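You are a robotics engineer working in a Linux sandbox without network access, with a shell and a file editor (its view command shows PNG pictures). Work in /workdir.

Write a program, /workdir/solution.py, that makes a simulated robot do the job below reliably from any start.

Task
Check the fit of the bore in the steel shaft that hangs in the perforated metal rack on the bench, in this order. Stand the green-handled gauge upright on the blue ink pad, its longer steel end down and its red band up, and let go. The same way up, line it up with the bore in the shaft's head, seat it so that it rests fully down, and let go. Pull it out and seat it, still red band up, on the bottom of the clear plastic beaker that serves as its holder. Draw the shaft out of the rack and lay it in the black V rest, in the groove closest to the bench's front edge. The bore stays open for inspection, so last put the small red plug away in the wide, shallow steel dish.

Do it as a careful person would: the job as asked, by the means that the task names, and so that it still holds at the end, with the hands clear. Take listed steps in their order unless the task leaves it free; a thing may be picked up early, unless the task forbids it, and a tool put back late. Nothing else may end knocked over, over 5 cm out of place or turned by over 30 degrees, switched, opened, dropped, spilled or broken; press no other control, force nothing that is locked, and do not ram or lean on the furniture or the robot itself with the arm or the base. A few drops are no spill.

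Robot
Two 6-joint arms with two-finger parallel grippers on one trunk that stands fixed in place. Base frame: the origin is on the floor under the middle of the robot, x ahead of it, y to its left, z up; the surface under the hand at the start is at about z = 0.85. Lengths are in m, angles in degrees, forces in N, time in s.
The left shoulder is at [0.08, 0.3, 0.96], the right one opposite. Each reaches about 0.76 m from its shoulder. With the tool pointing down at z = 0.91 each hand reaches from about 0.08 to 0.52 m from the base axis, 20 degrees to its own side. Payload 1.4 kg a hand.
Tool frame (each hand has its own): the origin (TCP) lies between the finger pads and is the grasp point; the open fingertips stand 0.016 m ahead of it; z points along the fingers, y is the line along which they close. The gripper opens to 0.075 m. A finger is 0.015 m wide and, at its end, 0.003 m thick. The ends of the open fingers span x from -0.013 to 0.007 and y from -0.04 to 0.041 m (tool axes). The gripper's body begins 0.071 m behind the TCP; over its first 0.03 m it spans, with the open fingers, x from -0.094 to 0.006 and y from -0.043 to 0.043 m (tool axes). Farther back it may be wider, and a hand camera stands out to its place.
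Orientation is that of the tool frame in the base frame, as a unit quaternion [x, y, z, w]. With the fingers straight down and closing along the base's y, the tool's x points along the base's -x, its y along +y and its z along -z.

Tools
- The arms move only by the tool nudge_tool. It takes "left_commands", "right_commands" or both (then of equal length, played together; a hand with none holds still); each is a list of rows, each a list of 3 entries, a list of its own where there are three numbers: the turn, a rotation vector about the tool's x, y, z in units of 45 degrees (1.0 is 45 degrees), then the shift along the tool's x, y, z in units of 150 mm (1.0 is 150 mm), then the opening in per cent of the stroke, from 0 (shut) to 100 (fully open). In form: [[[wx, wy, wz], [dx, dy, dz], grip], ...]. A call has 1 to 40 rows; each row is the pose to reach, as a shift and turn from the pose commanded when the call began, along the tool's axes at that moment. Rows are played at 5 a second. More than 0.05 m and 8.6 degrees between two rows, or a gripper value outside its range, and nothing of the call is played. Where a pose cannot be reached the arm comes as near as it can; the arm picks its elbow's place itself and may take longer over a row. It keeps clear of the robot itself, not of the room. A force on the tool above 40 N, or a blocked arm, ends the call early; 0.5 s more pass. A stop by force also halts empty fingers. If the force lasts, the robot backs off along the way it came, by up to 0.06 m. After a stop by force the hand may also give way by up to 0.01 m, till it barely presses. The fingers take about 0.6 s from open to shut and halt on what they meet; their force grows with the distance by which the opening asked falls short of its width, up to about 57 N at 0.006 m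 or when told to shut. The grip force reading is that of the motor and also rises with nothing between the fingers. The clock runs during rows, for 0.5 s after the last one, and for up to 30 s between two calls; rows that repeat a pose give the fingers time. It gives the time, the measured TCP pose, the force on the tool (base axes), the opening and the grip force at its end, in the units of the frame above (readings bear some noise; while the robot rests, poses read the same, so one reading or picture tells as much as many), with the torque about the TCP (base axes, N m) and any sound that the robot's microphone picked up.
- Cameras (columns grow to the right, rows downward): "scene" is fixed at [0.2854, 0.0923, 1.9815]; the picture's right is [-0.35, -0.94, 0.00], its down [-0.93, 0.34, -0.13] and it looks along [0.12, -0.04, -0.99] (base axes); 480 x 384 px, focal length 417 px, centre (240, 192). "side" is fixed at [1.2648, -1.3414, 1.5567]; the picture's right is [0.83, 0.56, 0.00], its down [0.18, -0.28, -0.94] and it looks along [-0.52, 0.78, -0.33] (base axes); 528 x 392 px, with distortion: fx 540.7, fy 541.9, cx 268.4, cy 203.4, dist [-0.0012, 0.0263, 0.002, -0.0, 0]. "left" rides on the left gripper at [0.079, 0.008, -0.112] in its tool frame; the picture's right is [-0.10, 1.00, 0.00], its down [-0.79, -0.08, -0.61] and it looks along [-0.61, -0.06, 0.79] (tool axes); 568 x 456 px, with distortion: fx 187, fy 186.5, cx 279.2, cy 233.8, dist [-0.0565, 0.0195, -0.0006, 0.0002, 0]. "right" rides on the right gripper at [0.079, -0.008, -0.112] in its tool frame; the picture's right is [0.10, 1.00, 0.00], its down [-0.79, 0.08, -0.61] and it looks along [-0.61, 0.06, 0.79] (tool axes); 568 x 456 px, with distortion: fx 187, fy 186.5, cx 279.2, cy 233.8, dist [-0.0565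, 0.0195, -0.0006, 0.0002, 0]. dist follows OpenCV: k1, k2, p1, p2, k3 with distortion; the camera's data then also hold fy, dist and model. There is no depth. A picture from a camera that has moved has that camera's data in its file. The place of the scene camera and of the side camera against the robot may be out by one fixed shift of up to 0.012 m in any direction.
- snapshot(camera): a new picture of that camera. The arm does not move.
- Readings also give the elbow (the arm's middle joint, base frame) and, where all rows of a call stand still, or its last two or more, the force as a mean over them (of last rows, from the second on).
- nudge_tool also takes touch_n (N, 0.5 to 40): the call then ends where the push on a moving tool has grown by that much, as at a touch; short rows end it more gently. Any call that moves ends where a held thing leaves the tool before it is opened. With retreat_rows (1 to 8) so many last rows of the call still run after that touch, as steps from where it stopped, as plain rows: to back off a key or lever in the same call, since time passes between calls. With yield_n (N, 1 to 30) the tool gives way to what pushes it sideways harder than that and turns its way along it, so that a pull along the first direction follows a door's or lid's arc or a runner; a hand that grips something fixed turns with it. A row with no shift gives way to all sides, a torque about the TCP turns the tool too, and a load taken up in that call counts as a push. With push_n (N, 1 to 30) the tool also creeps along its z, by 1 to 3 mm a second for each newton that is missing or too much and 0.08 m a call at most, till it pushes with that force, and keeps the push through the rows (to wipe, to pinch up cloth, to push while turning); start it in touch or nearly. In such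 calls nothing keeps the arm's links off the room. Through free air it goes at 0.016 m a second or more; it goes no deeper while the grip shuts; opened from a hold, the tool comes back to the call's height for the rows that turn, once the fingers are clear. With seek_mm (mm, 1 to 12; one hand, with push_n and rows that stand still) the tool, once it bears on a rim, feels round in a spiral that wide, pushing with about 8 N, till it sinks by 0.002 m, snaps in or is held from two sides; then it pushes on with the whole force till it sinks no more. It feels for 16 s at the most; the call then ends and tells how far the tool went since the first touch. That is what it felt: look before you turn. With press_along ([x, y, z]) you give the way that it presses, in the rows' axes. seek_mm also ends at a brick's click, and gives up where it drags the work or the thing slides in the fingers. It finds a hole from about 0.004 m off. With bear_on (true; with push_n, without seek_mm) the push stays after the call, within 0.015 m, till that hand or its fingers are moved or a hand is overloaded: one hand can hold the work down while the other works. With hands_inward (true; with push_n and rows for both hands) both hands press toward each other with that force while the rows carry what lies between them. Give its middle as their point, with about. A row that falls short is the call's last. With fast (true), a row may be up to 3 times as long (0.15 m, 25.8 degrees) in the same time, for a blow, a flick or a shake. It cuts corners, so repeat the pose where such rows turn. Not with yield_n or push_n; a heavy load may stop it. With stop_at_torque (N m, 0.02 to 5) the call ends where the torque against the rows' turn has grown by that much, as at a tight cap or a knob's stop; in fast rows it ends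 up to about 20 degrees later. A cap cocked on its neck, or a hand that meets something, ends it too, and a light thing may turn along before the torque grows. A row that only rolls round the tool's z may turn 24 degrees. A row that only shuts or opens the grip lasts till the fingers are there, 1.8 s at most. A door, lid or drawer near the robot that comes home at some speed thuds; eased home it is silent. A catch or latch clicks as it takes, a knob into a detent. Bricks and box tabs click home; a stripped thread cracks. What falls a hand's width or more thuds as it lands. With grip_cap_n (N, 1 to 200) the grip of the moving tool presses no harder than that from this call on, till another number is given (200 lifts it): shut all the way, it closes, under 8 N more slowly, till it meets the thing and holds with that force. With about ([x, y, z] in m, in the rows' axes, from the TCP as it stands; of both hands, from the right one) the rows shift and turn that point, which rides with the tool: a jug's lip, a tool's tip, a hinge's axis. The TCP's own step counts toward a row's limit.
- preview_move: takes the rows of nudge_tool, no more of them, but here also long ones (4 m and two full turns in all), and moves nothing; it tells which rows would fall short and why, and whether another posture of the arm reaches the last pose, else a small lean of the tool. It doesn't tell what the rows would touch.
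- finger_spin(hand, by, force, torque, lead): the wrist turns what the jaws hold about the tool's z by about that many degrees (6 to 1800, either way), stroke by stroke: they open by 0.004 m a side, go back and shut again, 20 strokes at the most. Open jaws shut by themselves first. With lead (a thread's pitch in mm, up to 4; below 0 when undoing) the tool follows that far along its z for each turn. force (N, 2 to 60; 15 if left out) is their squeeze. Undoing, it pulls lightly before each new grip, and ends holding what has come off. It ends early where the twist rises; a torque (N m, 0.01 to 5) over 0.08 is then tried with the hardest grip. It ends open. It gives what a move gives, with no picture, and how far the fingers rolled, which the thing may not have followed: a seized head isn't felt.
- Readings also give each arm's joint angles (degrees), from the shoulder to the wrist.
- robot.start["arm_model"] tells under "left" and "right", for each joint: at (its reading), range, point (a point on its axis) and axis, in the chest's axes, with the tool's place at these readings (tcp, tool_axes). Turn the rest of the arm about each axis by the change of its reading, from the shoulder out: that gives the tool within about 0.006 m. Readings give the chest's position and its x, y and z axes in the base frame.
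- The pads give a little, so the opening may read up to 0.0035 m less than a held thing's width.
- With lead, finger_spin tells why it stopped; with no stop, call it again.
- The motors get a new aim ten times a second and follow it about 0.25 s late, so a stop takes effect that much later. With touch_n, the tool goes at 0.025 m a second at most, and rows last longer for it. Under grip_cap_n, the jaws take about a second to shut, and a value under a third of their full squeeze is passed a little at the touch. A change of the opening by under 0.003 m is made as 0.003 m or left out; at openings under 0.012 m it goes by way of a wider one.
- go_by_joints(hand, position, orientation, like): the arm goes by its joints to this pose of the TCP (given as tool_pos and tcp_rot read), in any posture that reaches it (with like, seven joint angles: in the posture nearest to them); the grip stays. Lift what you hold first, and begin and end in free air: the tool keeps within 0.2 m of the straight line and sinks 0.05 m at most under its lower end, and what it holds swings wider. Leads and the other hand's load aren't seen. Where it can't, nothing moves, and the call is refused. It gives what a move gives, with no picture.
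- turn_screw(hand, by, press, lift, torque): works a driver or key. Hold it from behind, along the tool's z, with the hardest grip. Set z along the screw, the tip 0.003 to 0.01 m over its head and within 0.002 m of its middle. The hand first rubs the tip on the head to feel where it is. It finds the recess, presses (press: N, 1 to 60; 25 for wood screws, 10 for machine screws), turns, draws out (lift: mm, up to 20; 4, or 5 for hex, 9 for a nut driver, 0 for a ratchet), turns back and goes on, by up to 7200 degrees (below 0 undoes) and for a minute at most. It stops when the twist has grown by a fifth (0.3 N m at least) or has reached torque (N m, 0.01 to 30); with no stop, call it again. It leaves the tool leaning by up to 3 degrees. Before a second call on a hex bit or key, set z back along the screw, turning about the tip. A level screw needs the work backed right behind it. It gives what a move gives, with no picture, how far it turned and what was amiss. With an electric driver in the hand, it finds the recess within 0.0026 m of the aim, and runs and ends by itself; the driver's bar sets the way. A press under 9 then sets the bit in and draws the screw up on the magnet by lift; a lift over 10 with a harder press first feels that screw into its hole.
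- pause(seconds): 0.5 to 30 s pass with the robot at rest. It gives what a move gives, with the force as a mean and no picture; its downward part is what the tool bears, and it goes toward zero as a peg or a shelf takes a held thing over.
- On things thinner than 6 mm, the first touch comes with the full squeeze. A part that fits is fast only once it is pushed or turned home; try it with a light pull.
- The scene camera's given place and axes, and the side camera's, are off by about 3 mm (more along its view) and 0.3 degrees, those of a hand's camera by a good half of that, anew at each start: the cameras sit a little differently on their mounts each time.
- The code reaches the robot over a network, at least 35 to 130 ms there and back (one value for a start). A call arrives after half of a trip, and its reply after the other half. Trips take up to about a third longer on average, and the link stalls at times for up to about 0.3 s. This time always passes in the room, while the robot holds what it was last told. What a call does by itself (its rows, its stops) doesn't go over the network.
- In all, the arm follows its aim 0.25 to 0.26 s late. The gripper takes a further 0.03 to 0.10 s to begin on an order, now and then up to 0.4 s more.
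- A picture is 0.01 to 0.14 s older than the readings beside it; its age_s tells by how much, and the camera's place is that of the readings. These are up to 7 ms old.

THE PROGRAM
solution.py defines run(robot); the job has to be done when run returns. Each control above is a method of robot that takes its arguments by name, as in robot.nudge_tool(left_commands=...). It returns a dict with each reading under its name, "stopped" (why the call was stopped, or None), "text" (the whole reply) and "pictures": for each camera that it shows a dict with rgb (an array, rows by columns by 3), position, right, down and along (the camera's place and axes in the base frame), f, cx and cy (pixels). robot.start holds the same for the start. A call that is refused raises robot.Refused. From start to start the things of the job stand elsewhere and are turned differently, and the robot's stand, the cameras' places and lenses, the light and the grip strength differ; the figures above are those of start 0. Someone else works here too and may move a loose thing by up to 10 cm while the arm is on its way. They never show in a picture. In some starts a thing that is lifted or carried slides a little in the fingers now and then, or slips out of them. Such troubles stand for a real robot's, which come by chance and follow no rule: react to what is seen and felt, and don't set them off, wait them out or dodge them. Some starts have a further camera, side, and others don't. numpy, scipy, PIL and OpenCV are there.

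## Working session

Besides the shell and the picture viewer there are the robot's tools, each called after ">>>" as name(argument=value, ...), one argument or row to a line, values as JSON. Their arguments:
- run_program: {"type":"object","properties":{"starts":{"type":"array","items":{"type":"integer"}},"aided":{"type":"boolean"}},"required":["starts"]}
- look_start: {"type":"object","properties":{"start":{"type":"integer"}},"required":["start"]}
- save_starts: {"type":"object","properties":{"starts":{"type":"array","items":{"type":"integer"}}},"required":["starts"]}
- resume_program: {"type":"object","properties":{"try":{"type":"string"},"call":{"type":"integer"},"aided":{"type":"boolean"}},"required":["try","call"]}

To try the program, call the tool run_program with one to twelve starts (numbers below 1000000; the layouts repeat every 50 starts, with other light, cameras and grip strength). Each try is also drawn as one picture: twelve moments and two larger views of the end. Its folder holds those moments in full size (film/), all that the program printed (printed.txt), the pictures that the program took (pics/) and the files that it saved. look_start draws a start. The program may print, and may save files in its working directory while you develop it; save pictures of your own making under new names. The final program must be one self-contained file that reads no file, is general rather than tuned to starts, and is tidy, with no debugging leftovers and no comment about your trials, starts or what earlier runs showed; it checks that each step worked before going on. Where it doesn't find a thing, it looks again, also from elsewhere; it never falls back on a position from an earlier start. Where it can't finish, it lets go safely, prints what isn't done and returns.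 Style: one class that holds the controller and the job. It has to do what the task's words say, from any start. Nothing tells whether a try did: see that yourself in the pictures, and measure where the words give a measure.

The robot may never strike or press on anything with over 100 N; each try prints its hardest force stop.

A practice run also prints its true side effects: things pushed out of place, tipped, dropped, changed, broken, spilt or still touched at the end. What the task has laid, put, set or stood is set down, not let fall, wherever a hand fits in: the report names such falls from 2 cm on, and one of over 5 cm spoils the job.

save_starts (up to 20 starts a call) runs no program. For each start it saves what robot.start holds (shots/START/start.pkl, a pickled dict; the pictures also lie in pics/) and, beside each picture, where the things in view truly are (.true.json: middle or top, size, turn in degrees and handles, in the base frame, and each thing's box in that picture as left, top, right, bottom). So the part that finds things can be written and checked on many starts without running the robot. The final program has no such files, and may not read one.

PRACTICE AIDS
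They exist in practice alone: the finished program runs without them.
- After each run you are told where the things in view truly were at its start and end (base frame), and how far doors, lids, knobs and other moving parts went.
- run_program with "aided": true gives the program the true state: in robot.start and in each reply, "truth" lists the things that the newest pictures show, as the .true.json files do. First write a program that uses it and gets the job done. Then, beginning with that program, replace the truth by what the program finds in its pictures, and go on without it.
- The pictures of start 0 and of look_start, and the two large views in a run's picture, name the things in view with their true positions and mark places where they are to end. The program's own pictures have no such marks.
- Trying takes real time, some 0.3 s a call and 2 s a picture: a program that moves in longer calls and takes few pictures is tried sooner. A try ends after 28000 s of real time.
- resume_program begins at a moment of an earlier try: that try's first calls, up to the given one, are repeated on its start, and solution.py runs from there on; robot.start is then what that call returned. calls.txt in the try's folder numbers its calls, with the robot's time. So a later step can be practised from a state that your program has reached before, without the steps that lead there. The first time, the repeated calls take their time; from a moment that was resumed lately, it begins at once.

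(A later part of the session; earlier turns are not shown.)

```bash
cd /workdir; cat src/e_survey.py; cat src/f_plan.py
```

```text
    def wake(self):
        """Raises both hands and swings them aside."""
        self.move({hand: self.pace(hand, self.joints_for(
            hand, lift(np.linspace(0.01, 0.08, 8)) @ self.tool(hand)), 0.1) for hand in HANDS})
        for waypoint in ([0.36, 0.3, 1.1, 0], [0.28, 0.56, 1.15, 50 * DEG]):
            self.move({hand: self.pace(hand, [self.joints_for(hand, aim(
                np.multiply(waypoint[:3], [1, side, 1]), waypoint[3] * side, 45 * DEG))], 0.16)
                for hand, side in HANDS.items()})

    def fix_frame(self):
        """Finds the rack and calibrates the fixed camera on it."""
        view = self.look("scene")
        holes, _ = find_rack(view)
        pose, quality = sight_rack(view, holes, place(view.pose), SCENE_SPREAD)
        if quality < 0.2:
            raise Setback("the rack isn't seen")
        self.holes, self.scene_fix = holes, pose @ inverse(view.pose)
        self.edge, self.first_picture = holes[0, 0] - BENCH_FRONT, view.rgb

    def tour(self, hand):
        """Shows a hand's camera the bench and the rack from several sides, new ones each time."""
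        side, arm = HANDS[hand], self.arms[hand]
        foot = place(arm.foot)
        bearing = np.arctan2(*(self.holes[:6].mean(0) + [0.08, 0, 0] - foot)[1::-1])
        scatter = np.array([0, 0, 10, 12, 0, 0]) * bool(arm.sightings)
        views, arm.opening = [], STROKE
        for stop in CALIBRATION_STOPS:
            reach, height, swing, yaw, pitch, roll = stop + scatter * self.random.uniform(-1, 1, 6)
            swing = bearing + side * swing * DEG
            point = [foot[0] + reach * np.cos(swing), foot[1] + reach * np.sin(swing), height]
            pose = aim(point, swing + side * yaw * DEG, pitch * DEG, side * roll * DEG)
            joints = self.joints_for(hand, pose)
            if slack(joints) > 0 and self.clearance(hand, joints, STROKE, self.obstacles(),
                                                    other="laden") > 0.02:
                self.travel(hand, pose)
                self.move({hand: [arm.aim]})
                views.append(self.look(hand))
                self.sight(views[-1])
        self.park(hand)
        return views

    # Finding things.

    def model_of(self, name):
        """A thing's model, without what the rack and the other things hide of it."""
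        low, high = self.holes.min(0) - RACK_MARGIN, self.holes.max(0) + RACK_MARGIN
        screens = [box((*low[:2], 0), (*high[:2], RACK_SHELF))]
        for other, pose in self.things.items():
            if other not in (name, "pad", "rest"):
                screens += solids_of(other, pose)

        def model(view, pose):
            underside = RACK_TOP - 0.007 if view.pose[2, 3] < RACK_TOP else RACK_SHELF
            return thing_terms(name, view, pose, screens + [box((*low[:2], underside), high)])
        return model

    def track(self, name, views, spread, pivot=None, least=0.0):
        """Corrects a thing's pose within a spread of turns and shifts, and tells how well it fits.

        A fit that is uncertain, or no better than the least asked, changes nothing and gives 0.
        """
        pose = self.things[name]
        pivot = middle_of(name, pose) if pivot is None else pivot
        pose, quality = fit(self.model_of(name), views, pose, pivot,
                            np.multiply(spread, SPREAD_UNITS))
        if quality <= max(CERTAINTY[name], least):
            return 0.0
        self.things[name] = pose
        return quality

    def target(self, kind):
        return site_at(kind, self.things[SEATS[kind].bearer] @ SEATS[kind].pose)

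    def seats_for(self, name):
        return [kind for thing, kind, _ in STEPS
                if thing == name and SEATS[kind].bearer in self.things]

    def seat_of(self, name):
        """The kind of place where a thing rests, as its pose tells."""
        pose = self.things[name]
        for kind in self.seats_for(name):
            seat = self.target(kind).path[0]
            offset = place(pose) - place(seat)
            tilt = np.arccos(np.clip(axis_of(pose) @ axis_of(seat), -1, 1)) / DEG
            if np.less([length(offset[:2]), abs(offset[2]), tilt], SEATS[kind].room).all():
                return kind
        return "rack" if name == "shaft" and pose[2, 2] > 0.9 else "bench"

    def guesses(self, name, views):
        """Lists of poses that a thing may have, each with a spread and whether it is likely."""
        if name in self.things:
            yield [self.things[name]], resting_spread(name, self.things[name]), True
        if name == "shaft":
            poses, model = shift(self.holes - [0, 0, SHAPES[name][5][0]]), self.model_of(name)
            merits = [agreement(terms_of(model, views, pose), pose[None], 1, 4.0)[0]
                      for pose in poses]
            yield poses[np.argsort(merits)[-2:]], (0, 0, 0, 1, 1, 0), True
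            if self.seats.get(name, "rack") == "rack":
                return
        else:
            posture = POSTURES["gauge"][0] if name == "gauge" else np.eye(4)
            turning = 10 * (name in ("gauge", "pad"))
            yield scour(name, views, posture, BENCH), (0, 0, turning, 4, 4, 0), True
        for kind in self.seats_for(name):
            seat = self.target(kind).path[:1]
            yield seat, (4, 4, 0, 5, 5, 2), True
            if kind == "beaker":
                yield seat @ turn("z", np.arange(8) * 45 * DEG) @ LEANING, (5, 5, 0, 5, 5, 2), True
        fallen = [pose for level, posture in itertools.product(LEVELS, POSTURES.get(name, ()))
                  for pose in scour(name, views, posture, level, 6 if name == "shaft" else 3)]
        if name == "shaft":
            fallen += scour(name, views, PROPPED, LEVELS[0], 8)
            fallen += [self.target(kind).path[0] for kind in self.seats_for(name)]
            along = lift(np.arange(-4, 5) * 0.005)
            yield self.home_in(views, fallen) @ along, (3, 3, 3, 3, 3, 3), False
        else:
            yield fallen, (7, 7, 8, 6, 6, 7), False

    def home_in(self, views, poses):
        """The fallen shaft's pose, drawn from guesses onto what is new, then onto its outline."""
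        outline, spots = self.model_of("shaft"), np.array(SHAFT_SPOTS["new"])[:, :3]

        def model(view, pose):
            terms = outline(view, pose)
            if view.camera == "scene":
                terms.append(term_of(view, pose, "new", spots, None, weight, []))
            return terms

        def evidence(pose):
            terms = terms_of(model, views, pose)
            return sum(agreement([term for term in terms if (term.kind == "new") == new],
                                 pose[None], 1, 40.0)[0] * share
                       for new, share in ((False, 1), (True, weight / 40)))

        spread = np.multiply((8, 8, 0, 7, 7, 14), SPREAD_UNITS)
        for seed, (count, weight) in enumerate(HOMING_ROUNDS):
            poses = [fit(model, views, pose, pose @ lift(0.09), spread, seed=seed)[0]
                     for pose in poses]
            poses = sorted(poses, key=evidence, reverse=True)[:count]
        return poses[0]

    def in_rack(self, pose):
        """Whether a pose of the V rest would put one of its rows into the rack."""
        low, high = self.holes.min(0) - RACK_MARGIN, self.holes.max(0) + RACK_MARGIN
        rows = carry(pose, np.array([(GROOVE_PITCH, y, 0) for y, _ in REST_ROWS]))
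        return ((low < rows) & (rows < high))[:, :2].all(1).any()

    def locate(self, name, views):
        """Searches the pictures for a thing: its likeliest pose, and whether that is sure.

        For a thing that has been lost or missed, every guess is tried.
        """
        model, best, found, sure = self.model_of(name), 0.0, None, False
        for view in views:
            view.fields.clear()
        for poses, spread, likely in self.guesses(name, views):
            for guess in poses:
                pose, quality = fit(model, views, guess, middle_of(name, guess),
                                    np.multiply(spread, SPREAD_UNITS))
                if quality > best + 0.02 * sure and not (name == "rest" and self.in_rack(pose)):
                    best, found, sure = quality, pose, likely and quality > 1.3 * CERTAINTY[name]
            if sure and self.seats.get(name) != "unknown":
                break
        return found, sure

    def survey(self):
        """Looks the bench over and finds the things; a step whose work is undone is open again."""
        if self.holes is None:
            self.fix_frame()
        views, doubts = [self.look("scene")], {}
        for hand, arm in self.arms.items():
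            if not arm.load:
                views += self.tour(hand)
        loose = [name for name in CERTAINTY if not self.holder(name)]
        for name in loose:
            pose, sure = self.locate(name, views)
            if sure:
                self.things[name] = pose
            else:
                poses = [guess for guess in (self.things.get(name), pose) if guess is not None]
                doubts[name] = poses[::-1] if self.seats.get(name) == "unknown" else poses
        self.unseen = {name for name in doubts if not self.find_among(name, doubts[name])}
        for name in set(loose) - self.unseen:
            if self.seat_of(name) != self.seats.get(name):
                self.done.discard(self.seats.get(name))
                self.seats[name] = self.seat_of(name)

    def find_among(self, name, poses):
        """Whether a closer look finds a thing at one of some poses; else the first one stands."""
        for pose in poses:
            self.things[name] = pose
            if self.look_closer(name, resting_spread(name, pose)):
                return True
            self.things[name] = poses[0]
        return False

    def anchor(self, view, name):
        """Corrects a view's pose so that it shows a thing just where that is known to be."""
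        pose = self.things[name]
        if not self.track(name, [view], (0.1, 0.1, 0, 4, 4, 3), least=0.27):
            return False
        view.pose = pose @ inverse(self.things[name]) @ view.pose
        self.things[name] = pose
        return True

    def watch(self, hand, point, dips, along, floor=BENCH):
        """Pictures a point from above with an empty hand, best along a line; [] if it can't."""
        yaw, dip, far, roll, aside = combinations(
            np.arange(-150, 151, 10) * DEG, np.multiply(dips, DEG),
            (0.12, 0.15, 0.2, 0.27, 0.35, 0.45), np.arange(-180, 1, 30) * DEG,
            (-32 * DEG, -18 * DEG))
        cameras = aim(point, yaw, dip, roll) @ lift(-far) @ turn("x", aside)
        poses = cameras @ inverse(self.arms[hand].mount)
        joints = self.joints_for(hand, poses)
        ends = place(lift([[0.0], [0.06]])) + point
        rays = ends + (place(cameras) - ends) * np.linspace(0.05 / far, 1, 8)[:, None, :, None]
        hidden = (apart(rays, *self.resting_balls(OTHER[hand])).min(0) < 0.012).mean(0)
        merit = (np.abs(axis_of(aim(point, yaw, 0)) @ along) / length(along) - 2 * far - hidden
                 + 0.03 * self.setbacks * self.random.random(len(far)))
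        order = np.argsort(-merit)
        order = order[slack(joints[order]) > 4 * DEG]
        solids = self.obstacles() + [box((-2, -2, 0), (2, 2, floor))]
        room = self.clearance(hand, joints[order], self.gap(hand), solids, other="laden")
        if not (room > 0.035).any():
            return []
        self.travel(hand, poses[order[room > 0.035][0]])
        self.move({hand: [self.arms[hand].aim]})
        return [self.look(hand)]

    def look_closer(self, name, spread):
        """Whether an empty hand, the nearer one first, finds a thing where it should be."""
        point = place(middle_of(name, self.things[name]))
        for hand in sorted(HANDS, key=lambda hand: -HANDS[hand] * point[1]):
            if not self.arms[hand].load:
                if not self.arms[OTHER[hand]].load:
                    self.park(OTHER[hand])
                views = self.watch(hand, point, (35, 50, 65), point - place(self.arms[hand].foot),
                                   BENCH + 0.13)
                self.park(hand)
                if views and self.track(name, views, spread):
                    return True
        return False

    def confirm(self, name, views, spread):
        """Finds a thing where it should be; if the views don't show it, a hand looks closer."""
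        if not (self.track(name, views, spread) or self.look_closer(name, spread)):
            raise Setback(f"the {name} isn't where it should be")

    # Choosing grips.

    def stances(self, hand, name, grips, site, limit=3000):
        """The ways in which a hand can serve a site, cheapest first.

        Each is a grip's number, that grip spun about the thing's axis, and a cost.
        """
        number, spin = combinations(np.flatnonzero(np.isfinite(grips.cost)),
                                    np.arange(0, 360, GRIP_STEPS[name][1]) * DEG)
        holds = turn("z", spin) @ grips.poses[number]
        poses = np.concatenate([[site.path[0] @ holds @ lift(-BACK_OFF)],
                                site.path[:, None] @ holds])
        joints = self.joints_for(hand, poses)
        spare = slack(joints).min(0)
        swing = np.abs(np.diff(joints, axis=0)).max((0, 2))
        lever = length((place(poses[1]) - place(site.path[0] @ lift(WEIGHTS[name][1])))[:, :2])
        way = length((joints[-1] - self.arms[hand].aim)[:, 3:]) * grips.held[number]
        cost = (site.cost + (8 * DEG / np.maximum(spare - 1.5 * DEG, 0.2 * spare)) ** 2
                + (swing / (30 * DEG)) ** 2 + (poses[1, :, 2, 1] / 0.5) ** 2 + (lever / 0.048) ** 4
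                + 0.3 * (joints[1, :, 4] / (60 * DEG)) ** 2 + 0.4 * (way / (90 * DEG)) ** 2)
        if site.kind == "bore":
            cost += np.maximum(grips.lean[number] / (30 * DEG) - 1, 0)
        solids = self.obstacles(ignore=[name])
        chosen = np.flatnonzero((spare > 0) & (swing < 45 * DEG))
        tips = carry(poses[1, chosen], np.array([(-0.003, 0, 0.012), (-0.044, 0, -0.1)]))
        chosen = chosen[distance_to(solids, tips).min(1) > 0.001]
        chosen = chosen[np.argsort((cost + grips.cost[number])[chosen])[:limit]]
        joints = joints[:, chosen]
        gap = np.minimum(grips.width[number[chosen]] + site.spare, STROKE)
        room = np.minimum(
            self.clearance(hand, joints[[0, 1, -1]], gap, solids, other=False).min(0),
            self.clearance(hand, joints[1], gap, solids_of(name, site.path[0]), other=False)
            + grips.held[number[chosen]])
        tightness = 1 / np.maximum(room, 1e-4)
        cost = cost[chosen] + (0.012 * tightness) ** 2 + (0.007 * tightness) ** 4
        order = np.argsort(cost)
        order = order[room[order] > 0.0005]
        return Record(number=number[chosen][order], holds=holds[chosen][order], cost=cost[order],
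                      joints=joints[:, order], gap=gap[order])

    def best_stances(self, hand, name, grips, sites):
        """For each grip the cheapest stance at any of the sites, and the costs of these."""
        best, costs = {}, np.full(len(grips.cost), np.inf)
        for site in sites:
            found = self.stances(hand, name, grips, site)
            for number, first in zip(*np.unique(found.number, return_index=True)):
                if found.cost[first] < costs[number]:
                    costs[number] = found.cost[first]
                    best[number] = stance_of(hand, site, grips, found, first)
        return best, costs

    def present_grip(self, hand):
        """A list of grips that holds just the one which a hand has."""
        load = self.arms[hand].load
        return Record(poses=load.grip[None], width=np.array([load.width]), cost=np.zeros(1),
                      height=load.grip[2, 3:], lean=np.array([load.lean]), held=np.ones(1, bool))

    def cheapest(self, hand, sites):
        """The best stance in which a hand can bring its load to any of the sites, if any."""
        name = self.arms[hand].load.name
        return self.best_stances(hand, name, self.present_grip(hand), sites)[0].get(0)

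    def least_cost(self, name, site):
        """What it costs to serve a site with the best grip of either hand."""
        grips = grips_of(name)
        return min((grips.cost + self.best_stances(hand, name, grips, [site])[1]).min()
                   for hand in HANDS)

    def holder(self, name):
        return next((hand for hand, arm in self.arms.items()
                     if arm.load and arm.load.name == name), None)

    def sources(self, hand, name):
        """The sites that stand for the place where a thing rests now."""
        if self.seats[name] == "rack":
            return rack_sites(self.things[name], place(self.arms[hand].foot))
        site = site_at(self.seats[name], self.things[name])
        return [site] + [Record(**{**vars(site), "spare": 0.018, "cost": 3.0})] * (name == "shaft")

    def air_sites(self, name, points):
        """Places over the bench where a thing can be held upright, clear of everything."""
        poses = shift(np.add(points, [self.edge, 0, -SHAPES[name][-1][1] / 2]))
        centres = carry(poses, balls_of(name, np.eye(4))[:, :3])
        room = distance_to(self.obstacles(ignore=[name]), centres).min(1)
        return [Record(kind="air", bearer=None, spare=0.04, path=pose[None],
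                       cost=(0.07 / (pose[0, 3] - self.edge)) ** 2) for pose in poses[room > 0.045]]

    def plan(self, name, targets):
        """A cost and the stances that bring a thing to a target; four, if it changes hands.

        After setbacks, chance has a growing say in the grips, so that a failure isn't repeated.
        """
        grips, holder = grips_of(name), self.holder(name)
        grips.cost += 0.6 * self.setbacks * self.random.random(len(grips.cost))
        if holder:
            grips = Record(**{key: np.concatenate([values, vars(grips)[key]])
                              for key, values in vars(self.present_grip(holder)).items()})
            takes = {hand: ({0: None}, np.where(grips.held & (hand == holder), 0, np.inf))
                     for hand in HANDS}
        else:
            takes = {hand: self.best_stances(hand, name, grips, self.sources(hand, name))
                     for hand in HANDS}
        puts = {hand: self.best_stances(hand, name, grips, targets) for hand in HANDS}
        plans = []
        for hand in HANDS:
            total = grips.cost + takes[hand][1] + puts[hand][1]
            if np.isfinite(total.min()):
                number = total.argmin()
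                plans.append((total.min(), [takes[hand][0][number], puts[hand][0][number]]))
        for hand in HANDS if name != "plug" else ():
            costs = [grips.cost + takes[hand][1], grips.cost + puts[OTHER[hand]][1]]
            bound = min([cost for cost, _ in plans], default=np.inf) - HANDOVER_COST
            for cost, numbers, stances in self.handovers(hand, name, grips, costs, bound):
                plans.append((cost + HANDOVER_COST, [takes[hand][0][numbers[0]], *stances,
                                                     puts[OTHER[hand]][0][numbers[1]]]))
        return min(plans, key=lambda plan: plan[0], default=(np.inf, None))

    def spot_for_beaker(self, site):
        """Where, close to its own place, the beaker leaves the best way to the shaft's site."""
        before, angles = dict(self.things), np.arange(0, 360, 30) * DEG
        here = place(before["beaker"])
        if self.beaker_home is None:
            self.beaker_home = here
        spots = self.beaker_home + carry(turn("z", angles), np.array([(BEAKER_SHIFT, 0, 0)]))[:, 0]
        room = distance_to(self.obstacles(ignore=["beaker", "gauge"])[1:], spots + [0, 0, 0.01])
        spots, costs = [here, *spots[(room > 0.042) & (spots[:, 0] > self.edge + 0.05)]], []
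        for spot in spots:
            self.things.update({name: shift(spot - here) @ before[name]
                                for name in ("beaker", "gauge")})
            costs.append(self.least_cost("shaft", site) * (0.5 if spot is here else 1))
        self.things = before
        return spots[np.argmin(costs)]

    def plan_aside(self, name):
        """The same for a free spot of the bench, or for the pad that the thing came from."""
        holder, solids = self.holder(name), self.obstacles(ignore=[name])[1:]
        source = self.arms[holder].load.source if holder else None
        plans = []
        for extra, posture in (0, POSTURES[name][-1]), (3, POSTURES[name][0]):
            x, y, yaw = combinations(*FREE_SPOTS, np.arange(1 if posture[2, 2] > 0.5 else 4))
            x += self.edge
            poses = resting(x, y, yaw * 90 * DEG, posture)
            points = carry(poses, balls_of(name, np.eye(4))[:, :3])
            room = np.minimum(distance_to(solids, points), points[..., 0] - self.edge).min(1)
            cost = extra + (np.hypot(x - 0.4, y) / 0.4) ** 2 + (0.05 / np.maximum(room, 0.01)) ** 2
            sites = [site_at("bench", poses[k], cost[k]) for k in np.argsort(cost)
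                     if room[k] > 0.04][:80:10]
            plans.append(self.plan(name, sites + [source] * bool(source and source.kind == "pad")))
        return min(plans, key=lambda plan: plan[0])

    def handovers(self, giver, name, grips, costs, bound):
        """Ways to pass a thing to the other hand, given what each grip costs either hand."""
        hands = giver, OTHER[giver]
        if costs[0].min() + costs[1].min() >= bound:
            return
        for site in self.air_sites(name, HANDOVER_POINTS):
            sides = [self.stances(hand, name, Record(**{**vars(grips), "cost": cost}), site, 1000)
                     for hand, cost in zip(hands, costs)]
            first, second = combinations(*(np.arange(len(side.cost)) for side in sides))
            numbers = sides[0].number[first], sides[1].number[second]
            spacing = np.abs(grips.height[numbers[0]] - grips.height[numbers[1]])
            total = (sides[0].cost[first] + sides[1].cost[second] + costs[0][numbers[0]]
                     + costs[1][numbers[1]] + (0.04 / (spacing + 1e-3)) ** 4)
            order = np.argsort(total)[:4000]
            for pairs in np.array_split(order[total[order] < bound], 10):
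                (ours, sizes), (theirs, _) = (
                    self.balls(hand, side.joints[1, index[pairs]], side.gap[index[pairs]])
                    for hand, side, index in zip(hands, sides, (first, second)))
                room = (apart(ours, theirs, sizes) - sizes).min(-1)
                if (room > 0.012).any():
                    rated = np.where(room > 0.012, total[pairs] + (0.02 / room) ** 2, np.inf)
                    pair, bound = pairs[rated.argmin()], rated.min()
                    yield bound, [number[pair] for number in numbers], [
                        stance_of(hand, site, grips, side, index[pair])
                        for hand, side, index in zip(hands, sides, (first, second))]
                    break
```

```bash
cd /workdir; cat src/c_vision.py
```

```text
def new_view(picture):
    """A picture with its camera's pose (x right, y down, z along) and lens."""
    pose = shift(picture["position"])
    axes = np.array([picture["right"], picture["down"], picture["along"]], float).T
    pose[:3, :3] = Rotation.from_matrix(axes).as_matrix()
    rgb = np.asarray(picture["rgb"], np.uint8)
    return Record(rgb=rgb, pose=pose, free=np.ones(rgb.shape[:2], np.uint8), fields={},
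                  focal=np.array([picture["f"], picture.get("fy", picture["f"])]),
                  centre=np.array([picture["cx"], picture["cy"]]) - 0.5,
                  lens=np.array(picture.get("dist", np.zeros(5)), float))


def project(view, points):
    """The pixels of points; those that the lens can't show land far outside the picture."""
    local = ((points - place(view.pose)) @ view.pose[:3, :3]).astype(np.float32)
    depth = np.maximum(local[..., 2], 1e-3)
    x, y = np.clip(local[..., 0] / depth, -4, 4), np.clip(local[..., 1] / depth, -4, 4)
    if view.lens.any():
        k1, k2, p1, p2, k3 = view.lens.tolist()
        r2 = x * x + y * y
        grow = 1 + r2 * (k1 + r2 * (k2 + r2 * k3))
        x, y = (x * grow + 2 * p1 * x * y + p2 * (r2 + 2 * x * x),
                y * grow + 2 * p2 * x * y + p1 * (r2 + 2 * y * y))
    pixels = np.stack([x, y], -1) * view.focal + view.centre
    return np.where(local[..., 2:] > 0.01, np.clip(pixels, -9999, 9999), -9999).astype(np.float32)


def sample(image, pixels, method=cv2.INTER_LINEAR):
    """The image at pixels (m, n, 2); zero outside it."""
    if not pixels.size:
        return np.zeros(pixels.shape[:2] + image.shape[2:])
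    return cv2.remap(image, pixels.astype(np.float32), None, method)


def brightness(rgb):
    return np.log(cv2.GaussianBlur(rgb.astype(np.float32), (0, 0), 0.6) + 12)


def shade(view, kind):
    """How "red", "green", "blue", "dark" or "new" each pixel is, from 0 to 1, in any light."""
    image = brightness(view.rgb)
    if kind == "new":
        image -= brightness(view.first)
        return np.clip(np.abs(image - np.median(image, axis=(0, 1))).mean(2) / 0.2, 0, 1)
    if kind == "dark":
        grey = image.max(2)
        return np.clip((np.percentile(grey[::4, ::4], 75) - grey - 0.4) / 0.7, 0, 1)
    image -= np.median((image - image.mean(2, keepdims=True))[::4, ::4], axis=(0, 1))
    channel = ["red", "green", "blue"].index(kind)
    return np.clip((image[..., channel] - np.delete(image, channel, 2).mean(2)) / 0.5, 0, 1)


def field(view, kind):
    """A view's shade and edges of one kind: "all" edges, "faint" ones, or those of a shade."""
    kind = "all" if kind == "streak" else kind
    if kind not in view.fields:
        if kind in ("all", "faint"):
            image = np.log(view.rgb.astype(np.float32) + 25).mean(2)
        else:
            image = shade(view, kind).astype(np.float32)
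        floor = {"all": 0.012, "faint": 0.005}.get(kind, 0.08)
        smooth = cv2.GaussianBlur(image, (0, 0), 0.8)
        slope = np.dstack([cv2.Sobel(smooth, -1, 1, 0), cv2.Sobel(smooth, -1, 0, 1)]) / 8
        slope *= view.free[..., None]
        gx, gy = slope[..., 0], slope[..., 1]
        power = gx * gx + gy * gy
        weight = power / (cv2.dilate(power, np.ones((3, 3))) + 1e-12) / (power + floor ** 2)
        layers = np.dstack([(gx * gx - gy * gy) * weight, 2 * gx * gy * weight, image * view.free])
        view.fields[kind] = Record(slope=slope, floor=floor, layers={0: layers})
    return view.fields[kind]


def trace(term, poses):
    """A term's pixels, unit normals and weights, with its thing at each of the poses."""
    pixels = project(term.view, carry(poses, term.points))
    weights = term.weights * sample(term.view.free, pixels, cv2.INTER_NEAREST)
    if term.directions is None:
        return pixels, None, weights
    along = project(term.view, carry(poses, term.points + 0.001 * term.directions)) - pixels
    return pixels, along[..., ::-1] * [-1, 1] / (length(along)[..., None] + 1e-6), weights


def agreement(terms, poses, blur, doubt=1.0):
    """How well outlines lie on edges and spots on their shade, from about 0 to 1."""
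    if len(poses) > 5000:
        return np.concatenate([agreement(terms, part, blur, doubt)
                               for part in np.array_split(poses, 1 + len(poses) // 5000)])
    total, count, step = np.zeros(len(poses)), doubt, 2 if blur >= 2 else 1
    for term in terms:
        layers = field(term.view, term.kind).layers
        if blur not in layers:
            gain = np.sqrt(1 + np.array([1, 1, 0]) * blur * blur / 1.2, dtype=np.float32)
            layers[blur] = cv2.GaussianBlur(layers[0], (0, 0), blur)[::step, ::step] * gain
        pixels, normals, weights = trace(term, poses)
        seen = sample(layers[blur], pixels / step)
        if normals is None:
            match = seen[..., 2]
        else:
            nx, ny = normals[..., 0], normals[..., 1]
            match = seen[..., 0] * (nx * nx - ny * ny) + seen[..., 1] * 2 * nx * ny
        total, count = total + (match * weights).sum(-1), count + np.maximum(weights, 0).sum(-1)
    return total / count


def terms_of(model, views, pose):
    return [term for view in views for term in model(view, pose) if len(term.points)]


def thinned(terms, count):
    """The same terms with about so many outline points in all."""
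    step = 1 + sum(len(term.points) for term in terms) // count
    return [term if term.directions is None else Record(
        view=term.view, kind=term.kind, points=term.points[::step],
        directions=term.directions[::step], weights=term.weights[::step] * step) for term in terms]


def search(terms, moved, spread, blurs, seed):
    """The parameters, about zero within their spread, at which the terms agree best."""
    random, elite, crowd = np.random.default_rng(seed), 24, 500
    trials = spread * random.standard_normal((4 * crowd, len(spread)))
    trials[0] = 0
    doubt = 1 + sum(np.abs(term.weights).sum() for term in terms)
    for blur in np.repeat(blurs, 2):
        merit = (agreement(terms, moved(trials), blur, doubt)
                 - 0.0025 * ((trials / spread) ** 2).sum(1))
        best = trials[np.argsort(-merit)[:elite]]
        a, b, c, d = random.integers(0, elite, (4, crowd))
        trials = (best[np.minimum(a, b)] + 0.5 * (best[c] - best[d]) * random.random((crowd, 1))
                  + 0.15 * blur / blurs[0] * spread * random.standard_normal((crowd, len(spread)))
                  * random.random((crowd, 1)))
        trials[:elite] = best
    return best[0]


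def nearest_edges(edges, pixels, normals, reach):
    """For points of an outline: how far along the normal an edge lies, and how clear it is."""
    steps = np.arange(-reach, reach + 0.01, 0.5)
    slope = sample(edges.slope, pixels[:, None] + normals[:, None] * steps[:, None],
                   cv2.INTER_CUBIC)
    across = np.abs((slope * normals[:, None]).sum(-1))
    inner = across[:, 1:-1]
    peak = ((inner >= across[:, :-2]) & (inner > across[:, 2:])
            & (inner > 0.88 * length(slope)[:, 1:-1]))
    merit = peak * inner / (inner + 2 * edges.floor) * np.exp(-(steps[1:-1] / reach) ** 2)
    index = merit.argmax(1) + 1
    before, top, after = (across[np.arange(len(index)), index + k] for k in (-1, 0, 1))
    fine = 0.25 * np.clip((before - after) / np.minimum(before - 2 * top + after, -1e-9), -2, 2)
    return steps[index] + fine, (merit.max(1) > 0) * top ** 2 / (top ** 2 + edges.floor ** 2)


def refine(terms, moved, found, spread):
    """Draws the outlines onto the nearest edges; the six-sided green handle gets some leeway."""
    terms = [term for term in terms if term.directions is not None and term.kind != "streak"]
    for reach in (4, 3, 2.5, 2, 2) if terms else ():
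        rows, poses = [], moved(found + np.vstack([0 * spread, np.diag(spread / 100)]))
        for term in terms:
            pixels, normals, weights = trace(term, poses)
            slopes = 100 * ((pixels[1:] - pixels[0]) * normals[0]).sum(-1).T
            leeway = (term.kind == "green") * 0.001 * term.view.focal[0] / length(
                carry(poses[0], term.points) - place(term.view.pose)).mean()
            misses, clear = nearest_edges(field(term.view, term.kind), pixels[0], normals[0],
                                          reach + leeway)
            rows.append((slopes, misses, clear * weights[0] * (np.abs(slopes).max(1) < 200),
                         np.full(len(misses), 0.25 * reach + 2 * leeway)))
        slopes, misses, weights, scales = map(np.concatenate, zip(*rows))
        step = np.zeros(len(spread))
        for _ in range(4):
            trust = weights / (1 + ((misses - slopes @ step) / scales) ** 2)
            step = np.linalg.solve(slopes.T @ (slopes * trust[:, None]) + np.eye(len(spread)),
                                   slopes.T @ (trust * misses) - found / spread)
        found = found + step * spread
    return found


def fit(model, views, guess, pivot, spread, blurs=(3, 2, 1), seed=0):
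    """The pose near a guess at which a model fits the views best, and how well it fits there.

    The spread tells how far the thing may be turned about and shifted along the pivot's axes.
    """
    spread = np.maximum(spread, 1e-6)

    def moved(trials):
        return pivot @ twist(trials) @ inverse(pivot) @ guess

    found = search(thinned(terms_of(model, views, guess), 300), moved, spread, blurs, seed)
    pose = moved(refine(terms_of(model, views, moved(found)), moved, found, spread))
    return pose, agreement(terms_of(model, views, pose), pose[None], 1, 4.0)[0]


def circles(rings, count):
    """Points and tangents on level circles, each given by its height and radius."""
    angle, (height, radius) = np.arange(count) * 2 * np.pi / count, np.transpose(rings)[..., None]
    cos, sin = np.cos(angle) + 0 * radius, np.sin(angle) + 0 * radius
    return (np.stack([radius * cos, radius * sin, height + 0 * cos], -1).reshape(-1, 3),
            np.stack([-sin, cos, 0 * cos], -1).reshape(-1, 3) * np.repeat(radius, count)[:, None]
            * 2 * np.pi / count)


def strokes(lines, step):
    """Points and steps along straight lines, given as pairs of ends."""
    points, steps = [np.zeros((0, 3))], [np.zeros((0, 3))]
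    for first, last in np.reshape(lines, (-1, 2, 3)):
        count = max(1, int(round(length(last - first) / step)))
        points.append(first + np.outer((np.arange(count) + 0.5) / count, last - first))
        steps.append(np.tile((last - first) / count, (count, 1)))
    return np.vstack(points), np.vstack(steps)


def rectangle(half_x, half_y, height):
    corners = np.array([(1, 1, 1), (-1, 1, 1), (-1, -1, 1), (1, -1, 1)]) * [half_x, half_y, height]
    return np.stack([corners, np.roll(corners, -1, 0)], 1)


def flanks(sections, eye, sides=(1, -1), step=0.003):
    """Lines along round sections as seen from a point; sides 1 and -1 bound them."""
    lines = []
    for bottom, top, lower, upper in sections:
        share = (lower + (upper - lower) * (eye[2] - bottom) / (top - bottom)) / length(eye[:2])
        for side in sides if abs(share) < 1 else ():
            spin = turn("z", np.arctan2(eye[1], eye[0]) + side * np.arccos(share))
            lines.append(carry(spin, np.array([(lower, 0, bottom), (upper, 0, top)])))
    return strokes(lines, step)


def contour(sections, eye):
    """The rims and flanks of round sections, as seen from a point in their frame."""
    rings = [ring for bottom, top, lower, upper in sections
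             for ring in ((bottom, lower), (top, upper))]
    count = 16 + int(800 * max(radius for _, radius in rings))
    return [np.vstack(part) for part in zip(circles(rings, count), flanks(sections, eye))]


def blocked(view, points, solids, way=1):
    """Whether the line of sight passes through solids before points (way 1) or behind (-1)."""
    rays = place(view.pose) - points
    shares = np.minimum(np.geomspace(0.001, 0.3, 30) / length(rays)[:, None], 1)
    along = points[:, None] + way * rays[:, None] * shares[..., None]
    return distance_to(solids, along).min(1) < -0.0003


def term_of(view, pose, kind, points, steps, weights, screens, backdrops=()):
    """What a view can show of an outline (with steps along it) or of spots (steps None).

    Points behind the screens or before the backdrops are left out, and an outline counts by
    its length in the picture.
    """
    points = np.asarray(points, float)
    placed = carry(pose, points)
    pixels = project(view, placed)
    weights = weights * np.ones(len(points))
    if steps is not None:
        weights *= np.minimum(length(project(view, carry(pose, points + steps)) - pixels) / 4, 1.5)
    shown = sample(view.free, pixels[None], cv2.INTER_NEAREST)[0] > 0
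    shown[shown] = ~(blocked(view, placed[shown], screens)
                     | blocked(view, placed[shown], backdrops, -1))
    return Record(view=view, kind=kind, points=points[shown], weights=weights[shown],
                  directions=None if steps is None else (steps / length(steps)[:, None])[shown])


def rack_model(holes):
    """The rims of the rack's holes, the slots in its shelf, and its front edges."""
    low, high = holes.min(0) - RACK_MARGIN, holes.max(0) + RACK_MARGIN
    rim, round_steps = circles([(0, HOLE_RADIUS)], 24)
    slot, square_steps = strokes(rectangle(SLOT_HALF, SLOT_HALF, RACK_SHELF - RACK_TOP), 0.006)
    front, front_steps = strokes([[(low[0], y, z - 0.003) for y in (low[1], high[1])]
                                  for z in (RACK_TOP, RACK_SHELF)], 0.01)
    points = np.vstack([(holes[:, None] + np.vstack([rim, slot])).reshape(-1, 3), front])
    steps = np.vstack([np.tile(np.vstack([round_steps, square_steps]), (len(holes), 1)),
                       front_steps])

    def model(view, pose):
        rays = place(view.pose) - points
        crossing = points + rays * (RACK_TOP - points[:, 2:]) / np.maximum(rays[:, 2:], 1e-3)
        covered = ((crossing > low - 0.003) & (crossing < high + 0.003))[:, :2].all(1)
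        shown = np.where(points[:, 2] < RACK_TOP - 0.01, ~covered, rays[:, 2] > 0.015)
        steep = np.minimum(1, 4 * np.abs(rays[:, 2]) / length(rays))
        return [term_of(view, pose, "all", points[shown], steps[shown], steep[shown], [])]
    return model


def thing_terms(name, view, pose, screens):
    """What a view shows of a thing, apart from what the screens hide.

    The shiny shaft shows streaks along its length, which dim the edges of its steps.
    """
    eye = place(inverse(pose) @ view.pose)
    own = solids_of(name, pose) if len(SHAPES.get(name, ())) > 1 else []
    steel = [own[index] for index in OUTLINES[name]["all"]] if name == "gauge" else []
    terms = []
    for kind, spots in SPOTS.get(name, {}).items():
        points, weights = np.array(spots)[:, :3], np.array(spots)[:, 3]
        sizes = np.minimum(0.003 * view.focal[0] / length(points - eye), 3)
        terms.append(term_of(view, pose, kind, points, None, weights * sizes, screens + steel))
    if name == "pad":
        outline = strokes(rectangle(PAD_SIZE[0] / 2, PAD_SIZE[1] / 2, PAD_TOP), 0.005)
        return terms + [term_of(view, pose, "blue", *outline, 1, screens)]
    if name == "rest":
        return terms + [term_of(view, pose, "dark", *strokes(rest_lines(eye), 0.006), 1, screens)]
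    for kind, chosen in OUTLINES[name].items():
        backdrops = [own[index] for index in chosen] if kind in ("red", "green") else []
        points, steps = contour([SHAPES[name][index] for index in chosen], eye)
        dim = (name == "shaft") * (steps[:, 2] == 0) * (np.abs(points[:, 2] - 0.088) < 0.087)
        terms.append(term_of(view, pose, kind, points, steps, 1 - 0.75 * dim, screens + own,
                             backdrops))
    if name == "shaft":
        streaks = flanks(SHAPES[name][:4], eye, np.linspace(-0.56, 0.56, 5), 0.005)
        terms.append(term_of(view, pose, "streak", *streaks, 0.5, screens + own))
        points, steps = circles(BORE_MOUTH, 32)
        shown = ((points[:, :2] @ eye[:2] > 0) == (np.arange(64) >= 32)) & (eye[2] > points[:, 2])
        terms.append(term_of(view, pose, "dark", points[shown], steps[shown], 1.5, screens))
    return terms


def rest_lines(eye):
    """The outline of the V rest's two rows of blocks: the near foot and the far grooves."""
    lines = []
    for y, height in REST_ROWS:
        near = np.sign(eye[1] - y) * BLOCK_THICKNESS / 2
        lines.append([(-0.029, y + near, 0.004), (2 * GROOVE_PITCH + 0.029, y + near, 0.004)])
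        for x, side in zip(*combinations(np.arange(3) * GROOVE_PITCH, (-1, 1))):
            lines.append([(x, y - near, height - GROOVE_DEPTH),
                          (x + side * GROOVE_DEPTH, y - near, height)])
    return lines


def find_rack(view):
    """The middles of the rack's holes as the fixed camera sees them, and how clear they are."""
    step = 0.0025
    xs, ys = np.arange(0.4, 1.25, step), np.arange(-0.6, 0.7, step)
    centres = np.c_[(*combinations(xs, ys), np.full(len(xs) * len(ys), RACK_TOP))]
    rim, steps = circles([(0, HOLE_RADIUS)], 12)
    term = Record(view=view, kind="all", points=rim, directions=steps * 100, weights=1.0)
    shown = sample(view.free, project(view, centres.reshape(len(xs), -1, 3)), cv2.INTER_NEAREST)
    merit = (agreement([term], shift(centres), 0.8, 2.0).reshape(len(xs), -1) - 0.15) * shown
    grid = np.c_[tuple(combinations(*map(range, RACK_GRID)))] * HOLE_PITCH
    cells = np.rint(grid / step).astype(int)
    rows, columns = merit.shape - cells.max(0)
    total = sum(merit[i:i + rows, j:j + columns] for i, j in cells)
    i, j = np.unravel_index(total.argmax(), total.shape)
    return np.c_[grid + [xs[i], ys[j]], np.full(len(grid), RACK_TOP)], total.max()


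def sight_rack(view, holes, pivot, spread):
    """The camera's pose at which the rack fits a view, and how well it fits."""
    model, blurs = rack_model(holes), (5, 3, 2, 1, 0.6)
    motion, _ = max((fit(model, [view], np.eye(4), shift(pivot), spread, blurs, seed)
                     for seed in range(4)), key=lambda found: found[1])
    pose = inverse(motion) @ view.pose
    moved = Record(**{**vars(view), "pose": pose})
    motion, quality = fit(model, [moved], np.eye(4), shift(pivot), spread / 2)
    return inverse(motion) @ pose, quality


def resting(x, y, yaw, posture, level=BENCH):
    """The poses of a thing that rests in a posture with its middle over x, y."""
    return shift(np.stack(np.broadcast_arrays(x, y, level), -1)) @ turn("z", yaw) @ posture


def scour(name, views, posture, level, count=4):
    """The poses at which a thing most likely rests in a posture on a level.

    The shaft has no colour to go by, so it is sought where the fixed camera's picture is new.
    """
    lying = abs(posture[2, 2]) < 0.5
    step, yaws = (0.01, np.arange(0, 360, 20) * DEG) if lying or name == "pad" else (0.005, [0])
    x, y, yaw = combinations(*(np.arange(low, high, step) for low, high in WORK_AREA.T), yaws)
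    poses, merit = resting(x, y, yaw, posture, level), 0.0
    views, shades = (views[:1], SHAFT_SPOTS) if name == "shaft" else (views, SPOTS.get(name, {}))
    terms = [Record(kind=kind, points=np.array(spots)[:, :3], directions=None,
                    weights=np.array(spots)[:, 3]) for kind, spots in shades.items()]
    if name not in SPOTS:
        points, steps = contour(SHAPES[name], place(inverse(posture) @ shift([0, 1e-3, 1])))
        chosen = np.abs(steps @ posture[2, :3]) < 0.5 * length(steps)
        chosen = np.flatnonzero(chosen)[::chosen.sum() // 40]
        terms.append(Record(kind=next(iter(OUTLINES[name])), points=points[chosen], weights=1.0,
                            directions=(steps / length(steps)[:, None])[chosen]))
    for view in views:
        shown = [Record(view=view, **vars(term)) for term in terms]
        merit += np.maximum(agreement(shown, poses, 1, 4.0), 0) ** 2
    found = []
    for _ in range(count):
        best = merit.argmax()
        found.append(poses[best])
        alike = np.cos(yaw - yaw[best]) > 0.9 if name == "shaft" else True
        merit[alike & (np.hypot(x - x[best], y - y[best]) < 0.02)] = 0
    return found
```

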